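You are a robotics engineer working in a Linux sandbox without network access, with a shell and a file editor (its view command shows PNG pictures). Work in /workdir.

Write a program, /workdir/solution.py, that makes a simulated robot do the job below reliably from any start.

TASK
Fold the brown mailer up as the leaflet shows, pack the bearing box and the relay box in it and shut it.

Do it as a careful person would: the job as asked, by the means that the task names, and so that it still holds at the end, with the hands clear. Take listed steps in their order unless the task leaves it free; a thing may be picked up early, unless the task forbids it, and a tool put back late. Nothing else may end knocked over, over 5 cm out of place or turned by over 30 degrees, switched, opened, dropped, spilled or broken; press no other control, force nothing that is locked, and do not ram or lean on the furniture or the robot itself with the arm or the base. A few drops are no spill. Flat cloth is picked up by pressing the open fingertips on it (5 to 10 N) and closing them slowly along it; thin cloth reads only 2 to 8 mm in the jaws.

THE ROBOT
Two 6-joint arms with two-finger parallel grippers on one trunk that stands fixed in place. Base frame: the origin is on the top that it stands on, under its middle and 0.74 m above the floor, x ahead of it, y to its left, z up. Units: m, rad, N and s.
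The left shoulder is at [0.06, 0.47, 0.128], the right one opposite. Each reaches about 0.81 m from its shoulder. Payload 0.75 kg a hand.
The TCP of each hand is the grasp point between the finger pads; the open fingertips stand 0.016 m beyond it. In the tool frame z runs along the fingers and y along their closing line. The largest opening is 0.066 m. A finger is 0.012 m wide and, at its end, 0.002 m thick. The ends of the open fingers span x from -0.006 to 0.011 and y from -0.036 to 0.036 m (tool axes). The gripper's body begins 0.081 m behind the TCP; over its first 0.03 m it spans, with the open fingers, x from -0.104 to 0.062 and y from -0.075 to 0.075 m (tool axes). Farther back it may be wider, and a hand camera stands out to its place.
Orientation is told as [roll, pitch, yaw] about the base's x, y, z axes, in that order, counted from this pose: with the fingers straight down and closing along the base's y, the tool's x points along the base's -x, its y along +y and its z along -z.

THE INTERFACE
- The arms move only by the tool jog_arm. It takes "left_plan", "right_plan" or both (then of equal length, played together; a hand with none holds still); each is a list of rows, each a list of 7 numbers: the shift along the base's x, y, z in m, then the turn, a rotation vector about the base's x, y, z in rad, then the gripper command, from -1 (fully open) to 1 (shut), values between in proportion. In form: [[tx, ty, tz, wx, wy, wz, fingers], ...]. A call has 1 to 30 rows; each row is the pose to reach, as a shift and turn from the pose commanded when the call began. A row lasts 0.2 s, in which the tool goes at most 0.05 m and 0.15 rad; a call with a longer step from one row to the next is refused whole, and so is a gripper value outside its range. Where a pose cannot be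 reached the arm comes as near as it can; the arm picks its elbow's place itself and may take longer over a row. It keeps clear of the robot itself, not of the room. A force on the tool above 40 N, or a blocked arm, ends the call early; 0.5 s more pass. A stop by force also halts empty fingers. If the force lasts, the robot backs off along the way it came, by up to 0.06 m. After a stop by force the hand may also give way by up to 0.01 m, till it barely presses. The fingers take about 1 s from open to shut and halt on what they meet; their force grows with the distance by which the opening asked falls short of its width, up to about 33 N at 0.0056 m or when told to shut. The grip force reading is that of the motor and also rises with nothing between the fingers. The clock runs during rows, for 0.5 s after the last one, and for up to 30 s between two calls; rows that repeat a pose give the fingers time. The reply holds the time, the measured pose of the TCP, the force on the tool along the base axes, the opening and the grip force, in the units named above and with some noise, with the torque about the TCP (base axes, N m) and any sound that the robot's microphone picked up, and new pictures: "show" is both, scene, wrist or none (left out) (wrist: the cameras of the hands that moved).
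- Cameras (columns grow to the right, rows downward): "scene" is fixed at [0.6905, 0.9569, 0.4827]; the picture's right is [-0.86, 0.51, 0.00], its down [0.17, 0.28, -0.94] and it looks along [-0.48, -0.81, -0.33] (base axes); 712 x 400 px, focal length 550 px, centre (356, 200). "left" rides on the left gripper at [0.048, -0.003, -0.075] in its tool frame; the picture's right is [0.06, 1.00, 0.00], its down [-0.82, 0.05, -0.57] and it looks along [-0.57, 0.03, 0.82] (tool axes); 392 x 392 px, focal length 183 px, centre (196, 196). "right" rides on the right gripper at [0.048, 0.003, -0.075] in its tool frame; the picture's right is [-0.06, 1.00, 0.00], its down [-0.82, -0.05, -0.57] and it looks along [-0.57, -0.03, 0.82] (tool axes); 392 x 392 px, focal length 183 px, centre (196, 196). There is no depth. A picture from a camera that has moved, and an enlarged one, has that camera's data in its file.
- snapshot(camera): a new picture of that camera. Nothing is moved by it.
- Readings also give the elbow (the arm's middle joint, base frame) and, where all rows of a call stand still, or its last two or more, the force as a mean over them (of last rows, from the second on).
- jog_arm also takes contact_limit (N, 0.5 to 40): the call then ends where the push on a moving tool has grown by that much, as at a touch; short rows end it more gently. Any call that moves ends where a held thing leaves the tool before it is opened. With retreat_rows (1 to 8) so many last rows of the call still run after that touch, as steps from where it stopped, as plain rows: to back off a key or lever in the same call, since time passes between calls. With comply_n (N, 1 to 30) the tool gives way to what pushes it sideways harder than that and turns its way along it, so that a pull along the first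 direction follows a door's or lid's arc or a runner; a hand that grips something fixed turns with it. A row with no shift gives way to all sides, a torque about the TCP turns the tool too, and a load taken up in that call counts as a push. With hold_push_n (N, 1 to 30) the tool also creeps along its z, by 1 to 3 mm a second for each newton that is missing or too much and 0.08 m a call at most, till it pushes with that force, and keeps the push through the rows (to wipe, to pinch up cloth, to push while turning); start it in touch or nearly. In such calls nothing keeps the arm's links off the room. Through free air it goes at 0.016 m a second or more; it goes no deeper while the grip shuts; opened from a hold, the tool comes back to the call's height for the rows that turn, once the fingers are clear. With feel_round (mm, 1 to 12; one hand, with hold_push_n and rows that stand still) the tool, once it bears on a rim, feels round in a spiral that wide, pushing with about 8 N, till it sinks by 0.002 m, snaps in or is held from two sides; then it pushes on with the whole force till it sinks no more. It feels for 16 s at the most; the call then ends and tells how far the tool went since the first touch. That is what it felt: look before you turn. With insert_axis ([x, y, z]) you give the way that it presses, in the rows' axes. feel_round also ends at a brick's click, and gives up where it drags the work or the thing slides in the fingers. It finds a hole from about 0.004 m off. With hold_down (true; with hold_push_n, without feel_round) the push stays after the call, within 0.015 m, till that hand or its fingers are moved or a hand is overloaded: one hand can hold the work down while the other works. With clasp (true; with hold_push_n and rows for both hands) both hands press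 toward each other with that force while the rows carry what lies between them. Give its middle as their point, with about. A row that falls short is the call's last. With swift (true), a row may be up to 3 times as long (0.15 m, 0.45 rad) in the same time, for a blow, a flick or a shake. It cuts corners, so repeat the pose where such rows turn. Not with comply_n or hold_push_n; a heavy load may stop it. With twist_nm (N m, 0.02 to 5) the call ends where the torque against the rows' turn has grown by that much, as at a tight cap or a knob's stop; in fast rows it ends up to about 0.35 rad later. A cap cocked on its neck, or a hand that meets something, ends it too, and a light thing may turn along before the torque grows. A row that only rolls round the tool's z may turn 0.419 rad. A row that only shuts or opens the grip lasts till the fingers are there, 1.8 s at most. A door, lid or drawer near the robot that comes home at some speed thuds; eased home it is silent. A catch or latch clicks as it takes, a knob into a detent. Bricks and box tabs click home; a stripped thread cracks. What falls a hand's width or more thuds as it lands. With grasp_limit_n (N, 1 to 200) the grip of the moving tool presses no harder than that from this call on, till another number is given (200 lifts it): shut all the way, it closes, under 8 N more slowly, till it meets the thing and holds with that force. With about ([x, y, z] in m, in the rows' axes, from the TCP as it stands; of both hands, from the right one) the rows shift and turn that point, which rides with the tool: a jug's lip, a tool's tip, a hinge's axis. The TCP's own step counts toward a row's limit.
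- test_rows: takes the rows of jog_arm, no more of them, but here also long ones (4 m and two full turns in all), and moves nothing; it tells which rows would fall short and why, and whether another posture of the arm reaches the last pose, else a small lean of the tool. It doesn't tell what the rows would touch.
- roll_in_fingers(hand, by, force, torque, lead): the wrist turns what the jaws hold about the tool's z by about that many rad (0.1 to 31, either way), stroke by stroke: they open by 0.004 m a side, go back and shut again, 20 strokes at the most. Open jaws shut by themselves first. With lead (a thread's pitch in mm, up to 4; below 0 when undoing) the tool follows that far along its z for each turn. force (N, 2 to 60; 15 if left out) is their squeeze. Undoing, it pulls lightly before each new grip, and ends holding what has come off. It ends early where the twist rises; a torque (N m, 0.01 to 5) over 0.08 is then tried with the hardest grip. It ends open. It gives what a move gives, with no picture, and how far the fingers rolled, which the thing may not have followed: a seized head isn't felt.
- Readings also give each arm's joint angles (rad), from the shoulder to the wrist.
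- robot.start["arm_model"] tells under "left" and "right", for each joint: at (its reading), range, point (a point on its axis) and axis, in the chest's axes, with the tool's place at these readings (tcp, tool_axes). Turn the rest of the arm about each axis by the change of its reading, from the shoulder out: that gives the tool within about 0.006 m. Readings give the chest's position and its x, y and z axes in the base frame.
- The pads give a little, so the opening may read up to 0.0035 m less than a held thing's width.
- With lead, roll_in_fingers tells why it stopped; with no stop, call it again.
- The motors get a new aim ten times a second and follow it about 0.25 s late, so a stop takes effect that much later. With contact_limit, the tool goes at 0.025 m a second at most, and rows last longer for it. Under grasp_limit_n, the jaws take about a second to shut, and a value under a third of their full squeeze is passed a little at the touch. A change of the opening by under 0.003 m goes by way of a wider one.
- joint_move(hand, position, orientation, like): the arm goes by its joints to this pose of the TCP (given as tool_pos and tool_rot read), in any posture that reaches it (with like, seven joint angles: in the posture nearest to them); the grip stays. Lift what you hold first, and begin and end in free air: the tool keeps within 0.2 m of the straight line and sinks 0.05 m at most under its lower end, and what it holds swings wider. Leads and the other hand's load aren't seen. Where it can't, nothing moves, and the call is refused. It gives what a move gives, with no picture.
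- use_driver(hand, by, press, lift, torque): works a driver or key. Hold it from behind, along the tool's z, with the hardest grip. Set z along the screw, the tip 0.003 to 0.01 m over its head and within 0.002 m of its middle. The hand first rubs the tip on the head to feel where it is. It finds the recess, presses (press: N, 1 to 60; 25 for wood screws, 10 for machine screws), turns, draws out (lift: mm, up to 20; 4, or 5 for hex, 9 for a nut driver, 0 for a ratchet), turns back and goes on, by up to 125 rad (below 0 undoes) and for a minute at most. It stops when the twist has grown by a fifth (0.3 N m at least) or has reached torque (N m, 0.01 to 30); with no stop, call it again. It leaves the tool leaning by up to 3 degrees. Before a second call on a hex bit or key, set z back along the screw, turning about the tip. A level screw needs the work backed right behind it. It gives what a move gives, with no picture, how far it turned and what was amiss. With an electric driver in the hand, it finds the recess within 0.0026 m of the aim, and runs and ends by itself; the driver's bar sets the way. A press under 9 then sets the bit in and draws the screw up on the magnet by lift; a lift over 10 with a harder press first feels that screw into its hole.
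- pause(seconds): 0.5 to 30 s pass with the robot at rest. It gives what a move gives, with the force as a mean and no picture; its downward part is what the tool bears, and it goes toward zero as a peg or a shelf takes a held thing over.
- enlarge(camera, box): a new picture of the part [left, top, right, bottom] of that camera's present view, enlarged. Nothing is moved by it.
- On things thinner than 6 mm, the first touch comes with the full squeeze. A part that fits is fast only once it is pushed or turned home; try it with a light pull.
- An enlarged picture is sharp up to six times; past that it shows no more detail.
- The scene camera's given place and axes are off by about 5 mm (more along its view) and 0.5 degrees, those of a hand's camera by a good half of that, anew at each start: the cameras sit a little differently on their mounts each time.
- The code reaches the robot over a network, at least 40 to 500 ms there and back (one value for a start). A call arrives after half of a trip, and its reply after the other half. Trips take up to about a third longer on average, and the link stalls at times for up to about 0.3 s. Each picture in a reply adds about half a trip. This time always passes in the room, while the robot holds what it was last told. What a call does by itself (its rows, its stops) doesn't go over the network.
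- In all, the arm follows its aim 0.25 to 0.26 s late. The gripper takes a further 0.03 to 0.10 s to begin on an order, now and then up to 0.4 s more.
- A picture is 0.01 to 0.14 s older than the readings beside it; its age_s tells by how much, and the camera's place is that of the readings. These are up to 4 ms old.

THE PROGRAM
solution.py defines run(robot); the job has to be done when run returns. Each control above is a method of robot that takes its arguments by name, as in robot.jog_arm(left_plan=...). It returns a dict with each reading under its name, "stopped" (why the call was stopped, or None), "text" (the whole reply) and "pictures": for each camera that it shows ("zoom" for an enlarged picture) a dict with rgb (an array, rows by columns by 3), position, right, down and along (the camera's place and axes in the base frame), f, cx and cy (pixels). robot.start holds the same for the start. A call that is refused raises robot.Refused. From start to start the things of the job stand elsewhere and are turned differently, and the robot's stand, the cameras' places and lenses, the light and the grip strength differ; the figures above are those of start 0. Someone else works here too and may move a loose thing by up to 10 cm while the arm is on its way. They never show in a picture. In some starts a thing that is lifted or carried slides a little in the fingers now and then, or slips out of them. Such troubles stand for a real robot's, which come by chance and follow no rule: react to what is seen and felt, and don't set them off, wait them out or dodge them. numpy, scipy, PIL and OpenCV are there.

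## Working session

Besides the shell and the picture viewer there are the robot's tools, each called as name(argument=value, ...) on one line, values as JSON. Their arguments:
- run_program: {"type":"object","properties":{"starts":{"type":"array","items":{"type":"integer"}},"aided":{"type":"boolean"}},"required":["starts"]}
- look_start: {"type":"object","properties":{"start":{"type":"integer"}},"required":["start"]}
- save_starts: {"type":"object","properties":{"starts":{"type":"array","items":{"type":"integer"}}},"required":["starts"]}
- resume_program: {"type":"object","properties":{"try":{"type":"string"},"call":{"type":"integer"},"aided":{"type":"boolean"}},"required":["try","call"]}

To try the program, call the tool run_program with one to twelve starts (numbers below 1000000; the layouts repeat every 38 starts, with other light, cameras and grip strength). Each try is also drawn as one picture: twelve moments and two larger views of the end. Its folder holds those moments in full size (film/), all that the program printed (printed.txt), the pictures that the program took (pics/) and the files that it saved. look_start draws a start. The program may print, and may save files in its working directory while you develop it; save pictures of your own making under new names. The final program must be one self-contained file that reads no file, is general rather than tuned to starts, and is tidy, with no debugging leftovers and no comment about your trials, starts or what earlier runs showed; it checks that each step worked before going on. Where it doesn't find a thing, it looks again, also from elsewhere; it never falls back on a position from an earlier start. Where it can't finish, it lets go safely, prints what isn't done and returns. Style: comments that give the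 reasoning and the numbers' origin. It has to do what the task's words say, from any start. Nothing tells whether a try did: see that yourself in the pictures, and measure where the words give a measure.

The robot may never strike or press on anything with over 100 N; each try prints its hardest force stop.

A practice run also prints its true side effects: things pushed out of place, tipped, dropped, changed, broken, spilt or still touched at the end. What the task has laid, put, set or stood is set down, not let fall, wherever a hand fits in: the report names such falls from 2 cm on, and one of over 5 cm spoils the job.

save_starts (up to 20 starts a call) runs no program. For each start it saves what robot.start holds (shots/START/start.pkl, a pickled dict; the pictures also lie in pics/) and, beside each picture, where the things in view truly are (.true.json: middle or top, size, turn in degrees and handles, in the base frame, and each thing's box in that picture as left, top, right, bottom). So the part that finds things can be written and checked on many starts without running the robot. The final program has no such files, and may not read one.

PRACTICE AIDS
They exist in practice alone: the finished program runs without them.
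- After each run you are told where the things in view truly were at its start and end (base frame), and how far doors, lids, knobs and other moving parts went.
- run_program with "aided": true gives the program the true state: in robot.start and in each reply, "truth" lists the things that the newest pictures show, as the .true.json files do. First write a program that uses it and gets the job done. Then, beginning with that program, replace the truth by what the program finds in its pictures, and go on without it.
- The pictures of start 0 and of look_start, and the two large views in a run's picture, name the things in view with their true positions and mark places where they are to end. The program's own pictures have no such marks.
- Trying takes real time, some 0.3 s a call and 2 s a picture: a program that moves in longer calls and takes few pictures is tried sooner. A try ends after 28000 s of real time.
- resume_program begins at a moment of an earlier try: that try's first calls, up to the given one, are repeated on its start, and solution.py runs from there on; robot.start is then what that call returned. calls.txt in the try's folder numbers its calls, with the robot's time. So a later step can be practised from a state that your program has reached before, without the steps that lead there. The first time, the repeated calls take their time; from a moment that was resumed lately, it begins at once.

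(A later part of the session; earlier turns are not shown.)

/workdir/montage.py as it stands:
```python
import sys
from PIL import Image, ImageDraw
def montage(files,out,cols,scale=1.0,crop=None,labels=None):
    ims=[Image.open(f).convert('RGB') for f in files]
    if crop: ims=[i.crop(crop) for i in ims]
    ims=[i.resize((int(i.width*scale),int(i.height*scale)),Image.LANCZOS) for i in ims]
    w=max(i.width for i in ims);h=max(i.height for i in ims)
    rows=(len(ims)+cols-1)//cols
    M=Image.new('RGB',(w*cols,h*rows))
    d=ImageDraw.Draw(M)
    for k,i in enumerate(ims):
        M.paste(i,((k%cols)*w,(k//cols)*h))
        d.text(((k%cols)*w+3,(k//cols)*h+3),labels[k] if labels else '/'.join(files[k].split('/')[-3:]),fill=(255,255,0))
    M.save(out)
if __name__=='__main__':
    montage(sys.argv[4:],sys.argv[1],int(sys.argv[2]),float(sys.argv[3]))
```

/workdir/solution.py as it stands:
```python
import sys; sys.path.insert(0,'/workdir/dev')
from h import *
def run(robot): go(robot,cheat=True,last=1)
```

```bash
        def on_flap(slope, angle, above=0, push=0):
            return self.on_lid(slope, 25, 105 + 32 * cos(angle) + (2 + above) * sin(angle),
                               32 * sin(angle) - (2 + above) * cos(angle), out=12, back=-38, gap=42, finger=1,
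                               push=(0, push * sin(angle - slope), -push * cos(angle - slope)))

        def on_top(slope, back, gap, push):
            return self.on_lid(slope, 25, 74, -2, out=12, back=back, gap=gap, finger=-1, push=(0, 0, -push))

        for most in (114, 118, 122):
            slope, angle = self.mailer.lid_slope, self.mailer.angles["flap"]
            self.go({arm: [on_flap(slope, angle, 40).by(x=110), on_flap(slope, angle, 30),
                           on_flap(slope, angle, 12)]}, trim=0.7)
            self.go({arm: [on_flap(slope + (37 - slope) * share ** 0.5, angle + (most - angle) * share,
                                   push=4 * share) for share in np.linspace(0, 1, 6)]
                     + [on_flap(s, most - (37 - s) / 2, push=3.3) for s in (30, 21)]}, 20, dwell=1)
            self.go({arm: [on_top(20, -36, 46, 2), on_top(19, -30, 60, 2)]}, 10, dwell=2)
            self.go({arm: [on_top(18, 0, 60, 2), on_top(10, 8, 40, 3), on_top(0, 8, 40, 8)]}, 20, dwell=15)
            self.lift([arm], 90)
            self.look([arm], {"back": (81, 84, 93), "lid": (30, 90, 102), "flap": (21, 84, 99)})
            if self.mailer.lid_slope < 22:
                self.let_go(self.right)
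                return
        raise Failed("the flap is not tucked in")

    def press_shut(self):
        """Press the lid home and stand back and front wall upright, which tightens the flap."""
        presser, pusher = self.left, self.right
        self.look(self.arms)
        for force in (5, 6, 7):
            beside = Goal(45, -76, 48, 90, 28, -25, 0)
            self.go({presser: Goal(20, -15, 115, 90, 28, gap=0), pusher: beside.by(z=45)}, trim=0.7)
            self.press({presser: Goal(20, -15, 61, 90, 28, gap=0)}, (0, 0, -23))
            self.go({presser: presser.goal.by(y=-6, push=(0, -force - 1, -23))}, 10, dwell=4)
            self.go({presser: self.here(presser, push=(0, -3, -23)), pusher: beside})
            self.go({pusher: [beside.but(y=-62), beside.but(y=-57, push=(0, force - 1, 0))]}, 15, dwell=8)
            self.go({presser: self.here(presser, push=(0, 0, -15)), pusher: beside}, 30)
            self.lift(self.arms, 50)
            angles = self.look(self.arms, {"front": (81, 90, 93), "back": (81, 90, 93), "lid": (30, 93, 102)})
            if self.mailer.lid_slope < 2.5 and min(angles["front"], angles["back"]) > 86:
                return
        if self.mailer.lid_slope > 4:
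            raise Failed("the lid does not stay shut")

    def withdraw(self):
        """Let go of everything and take the hands up and away."""
        eased = {arm: self.here(arm, BENCH, push=NO_PUSH) for arm in self.arms}
        self.go({arm: [goal, goal.but(gap=min(OPEN, arm.width + 20))] for arm, goal in eased.items()},
                frame=BENCH, grasp_limit_n=200)
        self.go({arm: [arm.goal.but(z=max(arm.goal.z, 130)), HOME.by(x=20, z=40)] for arm in self.arms},
                frame=BENCH)

    def steps(self):
        return [
            ("find the blank", self.calibrate),
            ("bring it between the arms", self.square_blank),
            ("fold the front wall", self.fold_front),
            ("fold the left ears", lambda: self.fold_ears(self.left)),
            ("fold the right ears", lambda: self.fold_ears(self.right)),
            ("raise the back wall", self.raise_back),
            ("lean the lid back", self.lean_lid_back),
            ("roll the left side wall", self.left_side),
            ("roll the right side wall", self.right_side),
            ("set the tray straight", self.square_tray),
            ("pack the boxes", self.pack),
            ("fold the wings", self.fold_wings),
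            ("fold the tuck flap", self.fold_flap),
            ("lower the lid", self.lower_lid),
            ("tuck the flap in", self.tuck),
            ("press the mailer shut", self.press_shut),
        ]


def run(robot):
    job = Job(robot)
    steps = job.steps()
    try:
        while steps:
            steps[0][1]()
            steps.pop(0)
        print("The mailer is folded, packed and shut.")
    except (Failed, robot.Refused) as trouble:
        print("Stopped: %s. Not done: %s." % (trouble, "; ".join(name for name, _ in steps)))
    job.withdraw()
E
cat > ../dev/h.py <<'E'
import sys,pickle,glob,time,traceback
import sol
from sol import *
np.set_printoptions(precision=1,suppress=True,linewidth=200)
TN={'front wall':'front','back wall':'back','lid':'lid','tuck flap':'flap'}
for a,b in(('right','+'),('left','-')):
    for c,d in(('front ear','front ear'),('back ear','back ear'),('lid wing','wing'),('outer wall','outer'),('wall top','top'),('inner wall','inner')): TN[a+' '+c]=d+b
def sh(k): return k.replace('ront ','').replace('ack e','e')
class Dev(Job):
    cheat=False
    def __init__(s,robot):
        s.n=0;s.tang={};s.things={};s.shown={};s.Mt=None;s.pics={};s.note(robot.start);s.Ms=s.Mt;super().__init__(robot)
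    def __getstate__(s): return {k:v for k,v in s.__dict__.items() if k not in('robot','r')}
    def note(s,r):
        if 'truth' not in r: return
        s.fresh=[]
        for t in r['truth']:
            n=t['name'].replace('brown mailer ','')
            if n in TN: s.tang[TN[n]]=t['now'];s.fresh.append(TN[n])
            else: s.things[n]=t
            if n=='brown mailer': s.Mt=on_table(t['centre'][0]*1e3,t['centre'][1]*1e3,t['yaw']);s.tilt=t.get('tilt')
    def call(s,c,**k):
        r=super().call(c,**k);s.n+=1;s.note(r)
        extra=[l for l in r['text'].split('\n') if not l.startswith(('left_','right_','chest','time_s','stops so far','hardest'))] if c in('jog_arm','pause') else []
        st=[f for f in traceback.extract_stack() if f.filename.endswith('sol.py') and f.name not in('go','play','call','<lambda>')]
        w='/'.join('%s:%d'%(f.name,f.lineno) for f in st[-2:])
        if extra: print('  !!',s.n,w,[e[:150] for e in extra])
        if c in('jog_arm','pause'):
            s.t=r['time_s'];F=s.mailer.frame;o=[]
            for a in s.arms:
                if a.name+'_plan' in k:
                    p=a.goal_of(a.actual,F).place;q=a.goal_of(a.aim,F).place
                    o.append('%s%s e%s F%s w%.0f'%(a.mark,p.round().astype(int),(p-q).round().astype(int),(np.array(r[a.name+'_force'])@F[:3,:3]*[a.side,1,1]).round().astype(int),a.width))
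                    if a.joints[1]<-.3: print('  posture',s.n,w,a.joints[1].round(2))
            ch=' '.join('%s=%.0f'%(sh(n),v) for n,v in s.tang.items() if abs(v-s.shown.get(n,0))>=1.5 and not s.shown.update({n:v}))
            if s.Mt is not None:
                D=inverse(s.Ms)@s.Mt
                if norm(D[:2,3])>1.9 or abs(yaw_of(D))>1.1 or s.tilt: ch+=' dM(%.0f %.0f %.0f) t%s'%(*D[:2,3],yaw_of(D),s.tilt);s.Ms=s.Mt
            print(s.n,w,*o,'|',ch,*['!!']*len(extra),file=LOG)
        else: s.pics[k['camera']]=list(r['pictures'].values())[0]
        return r
    def hand_view(s,arm):
        v=super().hand_view(arm);v.src=(s.pics[arm.name],v.camera,v.tone);return v
    def scene_view(s,m=None):
        v=super().scene_view(m);v.src=(s.pics['scene'],v.camera,v.tone);return v
def go(robot,src=None,first=0,last=99,cheat=False,fn=None):
    global LOG
    sys.stdout=open('out.txt','w',buffering=1);LOG=open('log.txt','w',buffering=1)
    if src:
        import os
        c=[pickle.load(open(f,'rb')) for f in glob.glob('/workdir/runs/%s/state_%02d_*'%(src,first-1))]
        j=min(c,key=lambda j:norm(j.left.reading[:3,3]-np.array(robot.start['left_tool_pos'])*1e3)+norm(j.right.reading[:3,3]-np.array(robot.start['right_tool_pos'])*1e3)+abs(j.t-robot.start['time_s']))
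        j.robot=robot;j.note(robot.start)
        for a in j.arms: a.read(robot.start)
    else: j=Dev(robot)
    m0,f0=sol.match,sol.find_item
    def match(views,guess,expected,*a):
        t=time.process_time();m,q=m0(views,guess,expected,*a);t=time.process_time()-t
        pickle.dump(dict(views=[v.src for v in views],guess=guess,expected=expected,args=a,Mt=j.Mt,tang=dict(j.tang),est=m,D=getattr(j,'D',None)),open('look_%03d.pkl'%j.n,'wb'))
        o='look %d q%.2f %.0fs M(%.0f %.0f %.0f) '%(j.n,q,t,*m.frame[:2,3],yaw_of(m.frame))+' '.join('%s=%.0f'%(sh(n),m.angles[n]) for n in expected)
        if j.Mt is not None:
            D=inverse(j.D@j.Mt)@m.frame
            o+=' err(%.1f %.1f %.1f) '%(*D[:2,3],yaw_of(D))+' '.join('%s:%.0f/%.0f'%(sh(n),m.angles[n],v) for n,v in j.tang.items() if abs(v-m.angles[n])>3.5)
            if cheat:
                if norm(D[:2,3])>2.5 or abs(yaw_of(D))>1.3: m=Mailer(j.D@j.Mt,m.angles)
                m=m.folded({n:(v if abs(v)>1 else 0) for n,v in j.tang.items()});q=1
        print(o,file=LOG);return m,q
    def find_item(view,item,*a):
        r=f0(view,item,*a);t=j.things.get(item.name)
        if hasattr(view,'src'): pickle.dump(dict(view=view.src,item=item,args=a,true=t),open('item_%03d.pkl'%j.n,'wb'))
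        print('item',j.n,item.name,r and '%.2f %s'%(r[0],np.array(r[1:])),t and (t['centre'],t['yaw']),file=LOG)
        if cheat and t and not(r and r[0]>.6 and norm(np.array(t['centre'][:2])*1e3-r[1:3])<6): return (1,t['centre'][0]*1e3,t['centre'][1]*1e3,t['yaw'])
        return r
    sol.match=match;sol.find_item=find_item
    if fn: return fn(j)
    for i,(name,f) in enumerate(j.steps()):
        if not first<=i<=last: continue
        print('==',i,name,file=LOG)
        try: f()
        except Exception as e:
            print('FAILED',i,name,j.n,repr(e))
            if not isinstance(e,Failed): traceback.print_exc(file=sys.stdout)
            j.scene_view();return
        if i==0 and j.Mt is not None:
            j.D=pose(np.eye(3),j.mailer.frame[:3,3]-j.Mt[:3,3]);print('cal',j.D[:2,3],'%.1f'%wrap(yaw_of(j.mailer.frame)-yaw_of(j.Mt)),*[x for a in j.arms for x in((a.offsets*1e3).round().astype(int),a.mount[:3,3])])
        j.wait(.5);pickle.dump(j,open('state_%02d_%d.pkl'%(i,j.n),'wb'));print('ok%d@%d'%(i,j.n),end=' ',flush=True)
    if last>50: j.withdraw()
    j.scene_view();print('DONE t=%.0f'%j.t)
E
cd /workdir; cat > mk.sh <<'E'
cd /workdir; cat src/p[1-4]*.py > dev/sol.py; python3 -m py_compile dev/sol.py
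cat > /workdir/solution.py <<F
import sys; sys.path.insert(0,'/workdir/dev')
from h import *
def run(robot): go(robot,$1)
F
E
cat > show.sh <<'E'
cd /workdir; N=${1:-$(ls runs | tail -1 | cut -c1-3)}; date; for R in runs/${N}_*; do echo "## $R"; cat $R/out.txt; echo; done
python3 montage.py pics/m1.png 2 0.8 $(for R in runs/${N}_*; do ls $R/pics/*zoom.png | tail -1; done)
E
sh mk.sh 'cheat=True,last=1'
```

```text
{"position":[-0.3079,-0.5558,0.4808],"right":[0.7523,-0.6588,0.0],"down":[-0.2777,-0.3171,-0.9068],"along":[0.5974,0.6822,-0.4215],"f":549.5,"cx":356.0,"cy":200.0,"age_s":0.057}{"position":[-0.3079,-0.5558,0.4808],"right":[0.7523,-0.6588,0.0],"down":[-0.2777,-0.3171,-0.9068],"along":[0.5974,0.6822,-0.4215],"f":1221.1,"cx":436.0,"cy":111.1,"age_s":0.1}
```

run_program(starts=[14,9], aided=true)

```text
start 14: the program ran to its end; ended at 162 s after 111 calls; force stops 0; side effects: none; picture: runs/063_start14/film.png
truly, at the start (base frame, m): brown mailer middle [0.123, 0.017, 0.002], turned -96.0 degrees; bearing box middle [0.25, 0.202, 0.008], turned 54.0 degrees; brown mailer inside top [0.127, 0.017, 0.003], turned -96.0 degrees; relay box middle [0.191, -0.227, 0.009], turned 94.0 degrees; leaflet middle [0.493, -0.061, 0.133], turned -100.0 degrees; brown mailer right lid wing middle [0.278, -0.102, 0.002], turned to 0.0 degrees (shut 90.0, open 0.0); brown mailer tuck flap middle [0.366, -0.007, 0.002], turned to -0.0 degrees (shut 90.0, open 0.0); brown mailer lid middle [0.288, 0.001, 0.002], turned to -0.0 degrees (shut 90.0, open 0.0); brown mailer left lid wing middle [0.299, 0.104, 0.002], turned to 0.0 degrees (shut 90.0, open 0.0); brown mailer right back ear middle [0.194, -0.104, 0.002], turned to 0.0 degrees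 (shut 90.0, open 0.0); brown mailer left back ear middle [0.216, 0.122, 0.002], turned to 0.0 degrees (shut 90.0, open 0.0); brown mailer back wall middle [0.207, 0.009, 0.002], turned to -0.0 degrees (shut 90.0, open 0.0); brown mailer left wall top middle [0.139, 0.172, 0.002], turned to 0.0 degrees (shut 90.0, open 0.0); brown mailer left inner wall middle [0.142, 0.204, 0.002], turned to 0.0 degrees (shut 90.0, open 0.0); brown mailer left outer wall middle [0.135, 0.14, 0.002], turned to -0.0 degrees (shut 90.0, open 0.0); brown mailer right outer wall middle [0.111, -0.105, 0.002], turned to -0.0 degrees (shut 90.0, open 0.0)
truly, at the end (base frame, m): brown mailer middle [0.21, -0.004, 0.002], turned 91.0 degrees; bearing box middle [0.246, 0.309, 0.008], turned 54.0 degrees; brown mailer inside top [0.206, -0.004, 0.003], turned 91.0 degrees; relay box middle [0.192, -0.288, 0.009], turned 94.0 degrees; brown mailer left wall top middle [0.212, -0.159, 0.002], turned to 0.5 degrees (shut 90.0, open 0.0); brown mailer right wall top middle [0.208, 0.152, 0.002], turned to 0.2 degrees (shut 90.0, open 0.0); brown mailer left inner wall middle [0.213, -0.192, 0.002], turned to -0.0 degrees (shut 90.0, open 0.0); brown mailer right inner wall middle [0.208, 0.185, 0.002], turned to 0.0 degrees (shut 90.0, open 0.0); brown mailer left outer wall middle [0.212, -0.127, 0.002], turned to -0.0 degrees (shut 90.0, open 0.0); brown mailer right outer wall middle [0.209, 0.119, 0.002], turned to -0.0 degrees (shut 90.0, open 0.0); brown mailer right front ear middle [0.291, 0.111, 0.002], turned to 0.3 degrees (shut 90.0, open 0.0); brown mailer left front ear middle [0.294, -0.116, 0.002], turned to 0.3 degrees (shut 90.0, open 0.0); brown mailer left back ear middle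 [0.13, -0.118, 0.002], turned to 0.0 degrees (shut 90.0, open 0.0); brown mailer right back ear middle [0.127, 0.109, 0.002], turned to 0.3 degrees (shut 90.0, open 0.0); brown mailer front wall middle [0.293, -0.003, 0.002], turned to 0.1 degrees (shut 90.0, open 0.0); brown mailer left lid wing middle [0.046, -0.109, 0.002], turned to 0.0 degrees (shut 90.0, open 0.0)
truly, parts that move: brown mailer right lid wing turns from 90 (shut) to 0 (open) degrees: 0 at the start, 0 to 0.3 on the way, 0.3 at the end; brown mailer tuck flap turns from 90 (shut) to 0 (open) degrees: -0 at the start, -0 to 0.4 on the way, 0.4 at the end; brown mailer lid turns from 90 (shut) to 0 (open) degrees: -0 at the start, -0 to 0.1 on the way, 0 at the end; brown mailer left lid wing turns from 90 (shut) to 0 (open) degrees: 0 at the start, 0 to 0.3 on the way, 0 at the end; brown mailer right back ear turns from 90 (shut) to 0 (open) degrees: 0 at the start, 0 to 0.3 on the way, 0.3 at the end; brown mailer left back ear turns from 90 (shut) to 0 (open) degrees: 0 at the start, 0 to 0.4 on the way, 0 at the end; brown mailer back wall turns from 90 (shut) to 0 (open) degrees: -0 at the start, -0.1 to -0 on the way, 0 at the end; brown mailer left wall top turns from 90 (shut) to 0 (open) degrees: 0 at the start, 0 to 0.6 on the way, 0.5 at the end

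start 9: the program ran to its end; ended at 85 s after 65 calls; force stops 0; side effects: none; picture: runs/063_start9/film.png
truly, at the start (base frame, m): brown mailer middle [0.178, -0.018, 0.002], turned 53.0 degrees; bearing box middle [0.105, -0.254, 0.008], turned 98.0 degrees; brown mailer inside top [0.175, -0.016, 0.003], turned 53.0 degrees; relay box middle [-0.006, 0.265, 0.009], turned -6.0 degrees; brown mailer right front ear middle [0.312, 0.024, 0.002], turned to -0.0 degrees (shut 90.0, open 0.0); brown mailer right inner wall middle [0.291, 0.133, 0.002], turned to 0.0 degrees (shut 90.0, open 0.0); brown mailer right wall top middle [0.271, 0.107, 0.002], turned to 0.0 degrees (shut 90.0, open 0.0); brown mailer right outer wall middle [0.252, 0.081, 0.002], turned to -0.0 degrees (shut 90.0, open 0.0); brown mailer front wall middle [0.245, -0.068, 0.002], turned to 0.0 degrees (shut 90.0, open 0.0); brown mailer left front ear middle [0.176, -0.158, 0.002], turned to -0.0 degrees (shut 90.0, open 0.0); brown mailer right back ear middle [0.18, 0.122, 0.002], turned to 0.0 degrees (shut 90.0, open 0.0); brown mailer left outer wall middle [0.105, -0.117, 0.002], turned to -0.0 degrees (shut 90.0, open 0.0); brown mailer back wall middle [0.111, 0.032, 0.002], turned to -0.0 degrees (shut 90.0, open 0.0); brown mailer right lid wing middle [0.107, 0.164, 0.002], turned to 0.0 degrees (shut 90.0, open 0.0); brown mailer left inner wall middle [0.066, -0.169, 0.002], turned to 0.0 degrees (shut 90.0, open 0.0); brown mailer left back ear middle [0.044, -0.06, 0.002], turned to 0.0 degrees (shut 90.0, open 0.0)
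truly, at the end (base frame, m): brown mailer middle [0.207, 0.004, 0.002], turned 88.0 degrees; bearing box middle [0.108, -0.293, 0.008], turned 98.0 degrees; brown mailer inside top [0.203, 0.004, 0.003], turned 88.0 degrees; relay box middle [-0.006, 0.265, 0.009], turned -6.0 degrees; brown mailer right wall top middle [0.213, 0.16, 0.002], turned to 0.5 degrees (shut 90.0, open 0.0); brown mailer left wall top middle [0.202, -0.152, 0.002], turned to 0.5 degrees (shut 90.0, open 0.0); brown mailer right inner wall middle [0.214, 0.192, 0.002], turned to -0.0 degrees (shut 90.0, open 0.0); brown mailer left inner wall middle [0.201, -0.184, 0.002], turned to 0.0 degrees (shut 90.0, open 0.0); brown mailer right outer wall middle [0.212, 0.127, 0.002], turned to -0.0 degrees (shut 90.0, open 0.0); brown mailer left outer wall middle [0.203, -0.119, 0.002], turned to -0.0 degrees (shut 90.0, open 0.0); brown mailer left front ear middle [0.285, -0.112, 0.002], turned to 0.1 degrees (shut 90.0, open 0.0); brown mailer right front ear middle [0.293, 0.115, 0.002], turned to 0.1 degrees (shut 90.0, open 0.0); brown mailer right back ear middle [0.129, 0.121, 0.002], turned to 0.1 degrees (shut 90.0, open 0.0); brown mailer left back ear middle [0.121, -0.107, 0.002], turned to 0.1 degrees (shut 90.0, open 0.0); brown mailer front wall middle [0.29, 0.001, 0.002], turned to 0.1 degrees (shut 90.0, open 0.0); brown mailer right lid wing middle [0.045, 0.113, 0.002], turned to 0.0 degrees (shut 90.0, open 0.0)
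truly, parts that move: brown mailer right front ear turns from 90 (shut) to 0 (open) degrees: -0 at the start, -0 to 0.1 on the way, 0.1 at the end; brown mailer right inner wall turns from 90 (shut) to 0 (open) degrees: 0 at the start, 0 to 0 on the way, -0 at the end; brown mailer right wall top turns from 90 (shut) to 0 (open) degrees: 0 at the start, 0 to 0.5 on the way, 0.5 at the end; brown mailer right outer wall turns from 90 (shut) to 0 (open) degrees: -0 at the start, -0.1 to -0 on the way, -0 at the end; brown mailer front wall turns from 90 (shut) to 0 (open) degrees: 0 at the start, 0 to 0.1 on the way, 0.1 at the end; brown mailer left front ear turns from 90 (shut) to 0 (open) degrees: -0 at the start, -0 to 0.1 on the way, 0.1 at the end; brown mailer right back ear turns from 90 (shut) to 0 (open) degrees: 0 at the start, 0 to 0.1 on the way, 0.1 at the end; brown mailer left outer wall turns from 90 (shut) to 0 (open) degrees: -0 at the start, -0 to -0 on the way, -0 at the end
```

```bash
cd /workdir && sh show.sh; grep -h '^look\|^item' runs/063*/log.txt | cut -c1-150
```

```text
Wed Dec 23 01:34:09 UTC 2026
## runs/063_start14
  !! 1 calibrate:774 ["left joints allow a turn about the tool's z of: [2.618, -3.316]", "right joints allow a turn about the tool's z of: [3.316, -2.618]"]
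  !! 5 calibrate:782 ["left joints allow a turn about the tool's z of: [3.491, -2.443]", "right joints allow a turn about the tool's z of: [2.443, -3.491]"]
  !! 8 calibrate:782 ["left joints allow a turn about the tool's z of: [3.491, -2.443]", "right joints allow a turn about the tool's z of: [2.443, -3.491]"]
  !! 11 calibrate:782 ["left joints allow a turn about the tool's z of: [2.618, -3.316]", "right joints allow a turn about the tool's z of: [3.316, -2.618]"]
  !! 14 calibrate:782 ["left joints allow a turn about the tool's z of: [1.396, -4.538]", "right joints allow a turn about the tool's z of: [4.538, -1.396]"]
  !! 17 calibrate:782 ["left joints allow a turn about the tool's z of: [1.396, -4.712]", "right joints allow a turn about the tool's z of: [4.712, -1.396]"]
  !! 20 calibrate:782 ["left joints allow a turn about the tool's z of: [2.443, -3.665]", "right joints allow a turn about the tool's z of: [3.665, -2.443]"]
cal [-0.7  2. ] 0.6 [ 13   4  -5 -63  15  24] [ 0.6 -3.   1.5] [ 12   2   2 -26 -12  11] [-1.5  2.  -8.5]
ok0@24   !! 26 clear_way:909/find:867 ["left joints allow a turn about the tool's z of: [0.873, -5.061]"]
  !! 28 clear_way:917/slide:883 ["left joints allow a turn about the tool's z of: [0.873, -5.236]"]
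  !! 30 slide:888/press:728 ["left joints allow a turn about the tool's z of: [0.873, -5.236]"]
  !! 31 slide:888/press:729 ["left joints allow a turn about the tool's z of: [0.698, -5.236]"]
  !! 32 slide:888/press:731 ["left joints allow a turn about the tool's z of: [0.698, -5.236]"]
  !! 33 clear_way:917/slide:891 ["left joints allow a turn about the tool's z of: [0.524, -5.411]"]
  !! 34 slide:893/lift:736 ["left joints allow a turn about the tool's z of: [0.524, -5.411]"]
  !! 35 clear_way:917/slide:894 ["left joints allow a turn about the tool's z of: [0.524, -5.411]"]
  !! 36 clear_way:909/find:867 ["left joints allow a turn about the tool's z of: [0.873, -5.061]"]
  !! 38 clear_way:920/stand_back:754 ["left joints allow a turn about the tool's z of: [2.269, -3.665]"]
  !! 39 clear_way:909/find:867 ["right joints allow a turn about the tool's z of: [5.061, -0.873]"]
  !! 41 clear_way:917/slide:883 ["right joints allow a turn about the tool's z of: [5.061, -0.873]"]
  !! 43 slide:888/press:728 ["right joints allow a turn about the tool's z of: [5.061, -0.873]"]
  !! 44 slide:888/press:729 ["right joints allow a turn about the tool's z of: [5.061, -0.873]"]
  !! 45 slide:888/press:731 ["right joints allow a turn about the tool's z of: [5.061, -0.873]"]
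  !! 46 clear_way:917/slide:891 ["right joints allow a turn about the tool's z of: [5.236, -0.873]"]
  !! 47 slide:893/lift:736 ["right joints allow a turn about the tool's z of: [5.236, -0.698]"]
  !! 48 clear_way:917/slide:894 ["right joints allow a turn about the tool's z of: [5.236, -0.698]"]
  !! 49 clear_way:909/find:867 ["right joints allow a turn about the tool's z of: [5.061, -0.873]"]
  !! 51 clear_way:920/stand_back:754 ["right joints allow a turn about the tool's z of: [3.665, -2.443]"]
  !! 52 look:761/stand_back:754 ["left joints allow a turn about the tool's z of: [2.269, -3.665]", "right joints allow a turn about the tool's z of: [3.665, -2.443]"]
  !! 56 drag:1013/press:728 ["left joints allow a turn about the tool's z of: [4.014, -1.92]", "right joints allow a turn about the tool's z of: [2.094, -4.014]"]
  !! 57 drag:1013/press:729 ["left joints allow a turn about the tool's z of: [4.014, -1.92]", "right joints allow a turn about the tool's z of: [2.094, -4.014]"]
  !! 58 drag:1013/press:731 ["left joints allow a turn about the tool's z of: [4.014, -1.92]", "right joints allow a turn about the tool's z of: [2.094, -4.014]"]
  !! 59 square_blank:1009/drag:1019 ["left joints allow a turn about the tool's z of: [3.84, -2.094]", "right joints allow a turn about the tool's z of: [1.92, -4.189]"]
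  !! 60 drag:1020/lift:736 ["left joints allow a turn about the tool's z of: [3.84, -2.094]", "right joints allow a turn about the tool's z of: [1.92, -4.189]"]
  !! 61 look:761/stand_back:754 ["left joints allow a turn about the tool's z of: [2.269, -3.665]", "right joints allow a turn about the tool's z of: [3.665, -2.269]"]
  !! 65 drag:1013/press:728 ["left joints allow a turn about the tool's z of: [4.014, -1.92]", "right joints allow a turn about the tool's z of: [2.094, -4.014]"]
  !! 66 drag:1013/press:729 ["left joints allow a turn about the tool's z of: [4.014, -1.92]", "right joints allow a turn about the tool's z of: [2.094, -4.014]"]
  !! 67 drag:1013/press:731 ["left joints allow a turn about the tool's z of: [4.014, -1.92]", "right joints allow a turn about the tool's z of: [2.094, -4.014]"]
  !! 68 square_blank:1009/drag:1019 ["left joints allow a turn about the tool's z of: [3.84, -2.094]", "right joints allow a turn about the tool's z of: [1.92, -4.189]"]
  !! 69 drag:1020/lift:736 ["left joints allow a turn about the tool's z of: [3.84, -2.094]", "right joints allow a turn about the tool's z of: [1.92, -4.189]"]
  !! 70 look:761/stand_back:754 ["left joints allow a turn about the tool's z of: [2.269, -3.665]", "right joints allow a turn about the tool's z of: [3.665, -2.269]"]
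  !! 74 drag:1013/press:728 ["left joints allow a turn about the tool's z of: [4.014, -1.92]", "right joints allow a turn about the tool's z of: [2.094, -4.014]"]
  !! 75 drag:1013/press:729 ["left joints allow a turn about the tool's z of: [4.014, -1.92]", "right joints allow a turn about the tool's z of: [2.094, -4.014]"]
  !! 76 drag:1013/press:731 ["left joints allow a turn about the tool's z of: [4.014, -1.92]", "right joints allow a turn about the tool's z of: [2.094, -4.014]"]
  !! 77 square_blank:1009/drag:1019 ["left joints allow a turn about the tool's z of: [4.014, -2.094]", "right joints allow a turn about the tool's z of: [1.92, -4.189]"]
  !! 78 drag:1020/lift:736 ["left joints allow a turn about the tool's z of: [4.014, -2.094]", "right joints allow a turn about the tool's z of: [1.92, -4.014]"]
  !! 79 look:761/stand_back:754 ["left joints allow a turn about the tool's z of: [2.269, -3.665]", "right joints allow a turn about the tool's z of: [3.665, -2.269]"]
  !! 83 drag:1013/press:728 ["left joints allow a turn about the tool's z of: [4.189, -1.92]", "right joints allow a turn about the tool's z of: [2.094, -4.014]"]
  !! 84 drag:1013/press:729 ["left joints allow a turn about the tool's z of: [4.189, -1.92]", "right joints allow a turn about the tool's z of: [2.094, -4.014]"]
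  !! 85 drag:1013/press:731 ["left joints allow a turn about the tool's z of: [4.189, -1.92]", "right joints allow a turn about the tool's z of: [2.094, -4.014]"]
  !! 86 square_blank:1009/drag:1019 ["left joints allow a turn about the tool's z of: [4.014, -2.094]", "right joints allow a turn about the tool's z of: [1.745, -4.189]"]
  !! 87 drag:1020/lift:736 ["left joints allow a turn about the tool's z of: [4.014, -2.094]", "right joints allow a turn about the tool's z of: [1.745, -4.189]"]
  !! 88 look:761/stand_back:754 ["left joints allow a turn about the tool's z of: [2.269, -3.665]", "right joints allow a turn about the tool's z of: [3.665, -2.269]"]
  !! 92 drag:1013/press:728 ["left joints allow a turn about the tool's z of: [4.189, -1.92]", "right joints allow a turn about the tool's z of: [2.094, -3.84]"]
  !! 93 drag:1013/press:729 ["left joints allow a turn about the tool's z of: [4.189, -1.92]", "right joints allow a turn about the tool's z of: [2.094, -3.84]"]
  !! 94 drag:1013/press:731 ["left joints allow a turn about the tool's z of: [4.189, -1.92]", "right joints allow a turn about the tool's z of: [2.094, -3.84]"]
  !! 95 square_blank:1009/drag:1019 ["left joints allow a turn about the tool's z of: [4.014, -2.094]", "right joints allow a turn about the tool's z of: [1.92, -4.189]"]
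  !! 96 drag:1020/lift:736 ["left joints allow a turn about the tool's z of: [4.014, -2.094]", "right joints allow a turn about the tool's z of: [1.92, -4.189]"]
  !! 97 look:761/stand_back:754 ["left joints allow a turn about the tool's z of: [2.269, -3.665]", "right joints allow a turn about the tool's z of: [3.665, -2.269]"]
  !! 101 drag:1013/press:728 ["left joints allow a turn about the tool's z of: [4.014, -1.92]", "right joints allow a turn about the tool's z of: [1.92, -4.014]"]
  !! 102 drag:1013/press:729 ["left joints allow a turn about the tool's z of: [4.014, -1.92]", "right joints allow a turn about the tool's z of: [1.92, -4.014]"]
  !! 103 drag:1013/press:731 ["left joints allow a turn about the tool's z of: [4.014, -1.92]", "right joints allow a turn about the tool's z of: [1.92, -4.014]"]
  !! 104 square_blank:1009/drag:1019 ["left joints allow a turn about the tool's z of: [4.014, -1.92]", "right joints allow a turn about the tool's z of: [1.92, -4.014]"]
  !! 105 drag:1020/lift:736 ["left joints allow a turn about the tool's z of: [4.014, -1.92]", "right joints allow a turn about the tool's z of: [1.92, -4.014]"]
  !! 106 look:761/stand_back:754 ["left joints allow a turn about the tool's z of: [2.269, -3.665]", "right joints allow a turn about the tool's z of: [3.665, -2.269]"]
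ok1@110 DONE t=162

## runs/063_start9
  !! 1 calibrate:774 ["left joints allow a turn about the tool's z of: [2.618, -3.316]", "right joints allow a turn about the tool's z of: [3.316, -2.618]"]
  !! 5 calibrate:782 ["left joints allow a turn about the tool's z of: [3.491, -2.443]", "right joints allow a turn about the tool's z of: [2.443, -3.491]"]
  !! 8 calibrate:782 ["left joints allow a turn about the tool's z of: [3.491, -2.443]", "right joints allow a turn about the tool's z of: [2.443, -3.491]"]
  !! 11 calibrate:782 ["left joints allow a turn about the tool's z of: [2.618, -3.316]", "right joints allow a turn about the tool's z of: [3.316, -2.618]"]
  !! 14 calibrate:782 ["left joints allow a turn about the tool's z of: [1.396, -4.538]", "right joints allow a turn about the tool's z of: [4.538, -1.396]"]
  !! 17 calibrate:782 ["left joints allow a turn about the tool's z of: [1.396, -4.712]", "right joints allow a turn about the tool's z of: [4.712, -1.396]"]
  !! 20 calibrate:782 ["left joints allow a turn about the tool's z of: [2.443, -3.665]", "right joints allow a turn about the tool's z of: [3.665, -2.443]"]
cal [ 2.6 -2.4] -0.3 [ 31   2  -6 -40 -39 -82] [ 2.5  1.3 -7.7] [  1   6  -4 -44  22 -43] [ 1.6  3.3 -4.5]
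ok0@24   !! 26 clear_way:909/find:867 ["right joints allow a turn about the tool's z of: [5.061, -0.873]"]
  !! 28 clear_way:917/slide:883 ["right joints allow a turn about the tool's z of: [4.712, -1.222]"]
  !! 30 slide:888/press:728 ["right joints allow a turn about the tool's z of: [4.712, -1.222]"]
  !! 31 slide:888/press:729 ["right joints allow a turn about the tool's z of: [4.712, -1.222]"]
  !! 32 slide:888/press:731 ["right joints allow a turn about the tool's z of: [4.712, -1.222]"]
  !! 33 clear_way:917/slide:891 ["right joints allow a turn about the tool's z of: [4.712, -1.222]"]
  !! 34 slide:893/lift:736 ["right joints allow a turn about the tool's z of: [4.712, -1.222]"]
  !! 35 clear_way:917/slide:894 ["right joints allow a turn about the tool's z of: [4.712, -1.222]"]
  !! 36 clear_way:909/find:867 ["right joints allow a turn about the tool's z of: [5.061, -0.873]"]
  !! 38 clear_way:920/stand_back:754 ["right joints allow a turn about the tool's z of: [3.491, -2.443]"]
  !! 39 clear_way:909/find:867 ["left joints allow a turn about the tool's z of: [1.047, -5.061]"]
  !! 41 clear_way:920/stand_back:754 ["left joints allow a turn about the tool's z of: [2.443, -3.491]"]
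  !! 42 look:761/stand_back:754 ["left joints allow a turn about the tool's z of: [2.443, -3.491]", "right joints allow a turn about the tool's z of: [3.491, -2.443]"]
  !! 46 drag:1013/press:728 ["left joints allow a turn about the tool's z of: [4.014, -1.92]", "right joints allow a turn about the tool's z of: [1.745, -4.363]"]
  !! 47 drag:1013/press:729 ["left joints allow a turn about the tool's z of: [4.014, -1.92]", "right joints allow a turn about the tool's z of: [1.745, -4.363]"]
  !! 48 drag:1013/press:731 ["left joints allow a turn about the tool's z of: [4.014, -1.92]", "right joints allow a turn about the tool's z of: [1.745, -4.363]"]
  !! 49 square_blank:1009/drag:1019 ["left joints allow a turn about the tool's z of: [4.189, -1.745]", "right joints allow a turn about the tool's z of: [1.92, -4.014]"]
  !! 50 drag:1020/lift:736 ["left joints allow a turn about the tool's z of: [4.189, -1.745]", "right joints allow a turn about the tool's z of: [1.92, -4.014]"]
  !! 51 look:761/stand_back:754 ["left joints allow a turn about the tool's z of: [2.443, -3.491]", "right joints allow a turn about the tool's z of: [3.491, -2.443]"]
  !! 55 drag:1013/press:728 ["left joints allow a turn about the tool's z of: [4.189, -1.92]", "right joints allow a turn about the tool's z of: [1.92, -4.189]"]
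  !! 56 drag:1013/press:729 ["left joints allow a turn about the tool's z of: [4.189, -1.92]", "right joints allow a turn about the tool's z of: [1.92, -4.189]"]
  !! 57 drag:1013/press:731 ["left joints allow a turn about the tool's z of: [4.189, -1.92]", "right joints allow a turn about the tool's z of: [1.92, -4.189]"]
  !! 58 square_blank:1009/drag:1019 ["left joints allow a turn about the tool's z of: [4.189, -1.92]", "right joints allow a turn about the tool's z of: [1.92, -4.014]"]
  !! 59 drag:1020/lift:736 ["left joints allow a turn about the tool's z of: [4.189, -1.92]", "right joints allow a turn about the tool's z of: [1.92, -4.014]"]
  !! 60 look:761/stand_back:754 ["left joints allow a turn about the tool's z of: [2.443, -3.491]", "right joints allow a turn about the tool's z of: [3.665, -2.443]"]
ok1@64 DONE t=85

item 25 bearing box -1.46 [255.4 209.5  41.8] ([0.25, 0.202, 0.008], 54.0)
item 25 relay box -1.21 [ 187.  -224.3   51.3] ([0.191, -0.227, 0.009], 94.0)
item 27 bearing box 0.65 [246.3 206.4 144.4] ([0.25, 0.202, 0.008], 54.0)
item 29 bearing box 0.67 [246.6 206.  144.7] ([0.25, 0.202, 0.008], 54.0)
item 37 bearing box 0.60 [241.  314.   54.2] ([0.246, 0.309, 0.008], 54.0)
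item 40 relay box 0.19 [ 187.9 -228.2   93. ] ([0.191, -0.227, 0.009], 94.0)
item 42 relay box 0.53 [ 189.1 -226.3   94. ] ([0.191, -0.227, 0.009], 94.0)
item 50 relay box 0.05 [ 188.7 -290.6   91.5] ([0.192, -0.288, 0.009], 94.0)
look 55 q0.54 0s M(122 19 -95)  err(-0.3 -0.3 0.6) 
look 64 q-0.41 0s M(130 -19 -105)  err(48.3 41.5 31.4) 
look 73 q-0.42 0s M(107 26 -148)  err(55.6 17.5 23.7) 
look 82 q0.54 0s M(181 42 163)  err(0.7 0.0 0.3) 
look 91 q-0.22 0s M(143 46 149)  err(54.7 30.5 18.5) 
look 100 q-0.49 0s M(200 58 117)  err(60.5 6.0 23.4) 
look 109 q0.55 0s M(210 -1 91)  err(0.6 -0.8 -0.0) 
item 25 bearing box None ([0.105, -0.254, 0.008], 98.0)
item 25 relay box -1.08 [ -1.  262.5  35.5] ([-0.006, 0.265, 0.009], -6.0)
item 27 bearing box 0.24 [  98.2 -259.7   98.5] ([0.105, -0.254, 0.008], 98.0)
item 29 bearing box 0.71 [ 102.1 -257.6    7.6] ([0.105, -0.254, 0.008], 98.0)
item 37 bearing box 0.29 [ 101.9 -299.1    7.2] ([0.108, -0.293, 0.008], 98.0)
item 40 relay box -2.08 [-10.1 266.3  -9.9] ([-0.006, 0.265, 0.009], -6.0)
look 45 q0.52 0s M(181 -21 53)  err(-0.0 -0.1 -0.3) 
look 54 q-0.44 0s M(206 -41 72)  err(-40.6 -5.4 -13.5) 
look 63 q0.51 0s M(211 1 87)  err(-0.4 -1.0 -0.6) 
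```

```bash
cd /workdir && ls && wc -l src/*.py dev/*.py && cat mk.sh show.sh && cat src/p1_geo.py
```

```text
dev
mk.sh
montage.py
ortho.py
pics
runs
shots
show.sh
solution.py
src
start0
   212 src/p1_geo.py
   267 src/p2_see.py
   344 src/p3_move.py
   657 src/p4_job.py
    71 dev/blank.py
    22 dev/cal1.py
    22 dev/cal2.py
   185 dev/fw.py
    88 dev/h.py
    25 dev/ident.py
    22 dev/ident2.py
    14 dev/ident3.py
    16 dev/ident4.py
   441 dev/job.py
   266 dev/job_old.py
    39 dev/kin.py
    16 dev/lay.py
    11 dev/lay2.py
    12 dev/probe1.py
  1480 dev/sol.py
  4210 total
cd /workdir; cat src/p[1-4]*.py > dev/sol.py; python3 -m py_compile dev/sol.py
cat > /workdir/solution.py <<F
import sys; sys.path.insert(0,'/workdir/dev')
from h import *
def run(robot): go(robot,$1)
F
cd /workdir; N=${1:-$(ls runs | tail -1 | cut -c1-3)}; date; for R in runs/${N}_*; do echo "## $R"; cat $R/out.txt; echo; done
python3 montage.py pics/m1.png 2 0.8 $(for R in runs/${N}_*; do ls $R/pics/*zoom.png | tail -1; done)
"""Fold the roll-end mailer, pack the two small boxes in it and shut it.

Inside this file lengths are in mm, angles in degrees and forces in N, except
for the arms' joint angles (rad). The mailer's frame has its origin on the table
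under the middle of the floor, x along the floor and y toward the lid. Of two
like parts, "+" is the one at +x, which the left hand works on.

Card springs back by about half of a fold, or by 0.4 of it if the fold is held
for 10 to 20 s. So a panel that has to stand by itself is folded far past square.
"""
import re
from collections import namedtuple

import cv2
import numpy as np
from scipy.optimize import least_squares
from scipy.spatial.transform import Rotation


class Failed(Exception):
    """A step did not work and cannot be put right."""


# ------------------------------------------------------------------ geometry

X_AXIS, Y_AXIS, Z_AXIS = np.eye(3)


def sin(angle):
    return np.sin(np.radians(angle))


def cos(angle):
    return np.cos(np.radians(angle))


def norm(vectors):
    return np.linalg.norm(vectors, axis=-1)


def unit(vectors):
    return vectors / (norm(vectors)[..., None] + 1e-9)


def wrap(angle, period=360):
    return (angle + period / 2) % period - period / 2


def turn(vector):
    """Rotation matrix of a rotation vector in rad."""
    return cv2.Rodrigues(np.array(vector, float))[0]


def turn_between(start, end):
    """Rotation vector in rad that takes one pose's axes to another's."""
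    return Rotation.from_matrix(end[:3, :3] @ start[:3, :3].T).as_rotvec()


def pose(axes, place):
    result = np.eye(4)
    result[:3, :3], result[:3, 3] = axes, place
    return result


def inverse(frame):
    return pose(frame[:3, :3].T, -frame[:3, :3].T @ frame[:3, 3])


def carry(frame, points):
    return np.asarray(points) @ frame[:3, :3].T + frame[:3, 3]


def hinge(point, vector):
    """Turn by a rotation vector in rad about an axis through a point."""
    axes = turn(vector)
    return pose(axes, point - axes @ point)


def on_table(x, y, yaw):
    return pose(turn(Z_AXIS * np.radians(yaw)), [x, y, 0])


def yaw_of(frame):
    return np.degrees(np.arctan2(frame[1, 0], frame[0, 0]))


def lifted(points, z=0.0):
    points = np.asarray(points, float)
    return np.concatenate([points, np.zeros_like(points[..., :1]) + z], axis=-1)


def grid(*ranges):
    return np.stack(np.meshgrid(*ranges, indexing="ij"), -1).reshape(-1, len(ranges))


# ---------------------------------------------------------------- the mailer

HALF_CARD = 1.5
Panel = namedtuple("Panel", "parent point axis outline")


def make_panels():
    """The flat blank, measured from pictures. A positive angle folds inward."""
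    def whole(half):
        return half + [(-x, y) for x, y in half[::-1]]

    table = {
        "floor": (None, (0, 0), (1, 0), whole([(93.3, -54), (93.3, 54)])),
        "front": ("floor", (0, -54), (-1, 0), whole(
            [(4, -103.2), (8, -106), (11, -113.5), (90, -113.5), (90, -54)])),
        "back": ("floor", (0, 54), (1, 0), whole([(90, 54), (90, 113)])),
        "lid": ("back", (0, 113), (1, 0), whole([(82.3, 113), (82.3, 218)])),
        "flap": ("lid", (0, 218), (1, 0), whole(
            [(78, 218), (78, 249), (76.5, 257), (72, 264.5), (65, 269.5), (56, 271.5)])),
    }
    sided = {
        "front ear": ("front", 90, [(90, -57.5), (90, -111.5), (116, -110), (140.7, -96),
                                    (140.7, -61.5), (136.7, -57.5)]),
        "back ear": ("back", 90, [(90, 57.5), (136.7, 57.5), (140.7, 61.5), (140.7, 95.5),
                                  (116, 109.5), (90, 111)]),
        "wing": ("lid", 82.3, [(82.3, 116), (90, 117), (101, 121.8), (112, 130.5), (123, 144),
                               (133, 160), (133, 194), (82.3, 212)]),
        "outer": ("floor", 93.3, [(93.3, -54.5), (102, -55.7), (152.3, -55.7), (152.3, 55.7),
                                  (102, 55.7), (93.3, 54.5)]),
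        "top": ("outer", 152.3, [(152.3, -51.8), (159.1, -51.5), (159.1, 51.5), (152.3, 51.8)]),
        "inner": ("top", 159.1, [(159.1, -51.5), (217.5, -48.6), (217.5, -40), (220.5, -38),
                                 (220.5, -19), (217.5, -17), (217.5, 17), (220.5, 19),
                                 (220.5, 38), (217.5, 40), (217.5, 48.6), (159.1, 51.5)]),
    }
    for side, mark in ((1, "+"), (-1, "-")):
        for name, (parent, x, outline) in sided.items():
            table[name + mark] = (parent + mark if parent in sided else parent, (side * x, 0),
                                  (0, -side), [(side * u, v) for u, v in outline][::side])
    return {name: Panel(row[0], *map(lifted, row[1:])) for name, row in table.items()}


PANELS = make_panels()
NAMES = list(PANELS)
PARENT = np.array([NAMES.index(p.parent or "floor") for p in PANELS.values()])


def rides_on(name, root):
    return name is not None and (name == root or rides_on(PANELS[name].parent, root))


RIDES = np.array([[rides_on(name, root) for name in NAMES] for root in NAMES])


def make_chart():
    """Which panel covers each square mm of the flat blank (-1: none)."""
    chart = np.full((601, 601), -1, np.int16)
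    for number, panel in enumerate(PANELS.values()):
        cv2.fillPoly(chart, [np.round(panel.outline[:, :2] + 300).astype(np.int32)], number)
    return chart


CHART = make_chart()


def panel_at(points):
    cells = np.clip(np.round(points[..., :2] + 300), 0, 600).astype(int)
    return CHART[cells[..., 1], cells[..., 0]]


def make_rim(spacing=5):
    """Points along all panel edges: place, outward normal, panel, crease (0: cut edge)."""
    rows = []
    for number, panel in enumerate(PANELS.values()):
        for a, b in zip(panel.outline, np.roll(panel.outline, -1, 0)):
            normal = np.cross(unit(b - a), Z_AXIS)
            count = int(norm(b - a) // spacing)
            for share in (np.arange(count) + 0.5) / max(count, 1):
                point = a + (b - a) * share
                other = panel_at(point + 1.6 * normal)
                joined = other >= 0 and (PARENT[other] == number or PARENT[number] == other)
                rows.append((point, normal, number, max(number, other) if joined else 0))
    return map(np.array, zip(*rows))


RIM_POINT, RIM_NORMAL, RIM_PANEL, RIM_CREASE = make_rim()


class Mailer:
    """Where the mailer is believed to lie, and how far each crease is folded."""

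    def __init__(self, frame, angles=None):
        self.frame = frame
        self.angles = dict(angles or dict.fromkeys(NAMES, 0.0))

    def folded(self, changes):
        return Mailer(self.frame, {**self.angles, **changes})

    def shifted(self, x, y, yaw):
        place = self.frame[:2, 3] + (x, y)
        return Mailer(on_table(*place, yaw_of(self.frame) + yaw), self.angles)

    def panel_frames(self):
        """For each panel, the map from the flat blank's middle layer to the base frame."""
        frames = {None: self.frame @ pose(np.eye(3), Z_AXIS * HALF_CARD)}
        for name, panel in PANELS.items():
            fold = hinge(panel.point, panel.axis * np.radians(self.angles[name]))
            frames[name] = frames[panel.parent] @ fold
        return np.array([frames[name] for name in NAMES])

    def outlines(self):
        return [carry(frame, panel.outline)
                for frame, panel in zip(self.panel_frames(), PANELS.values())]

    @property
    def lid_slope(self):
        """How far the lid stands open: 0 when shut, 90 when upright."""
        return 180 - self.angles["back"] - self.angles["lid"]
```

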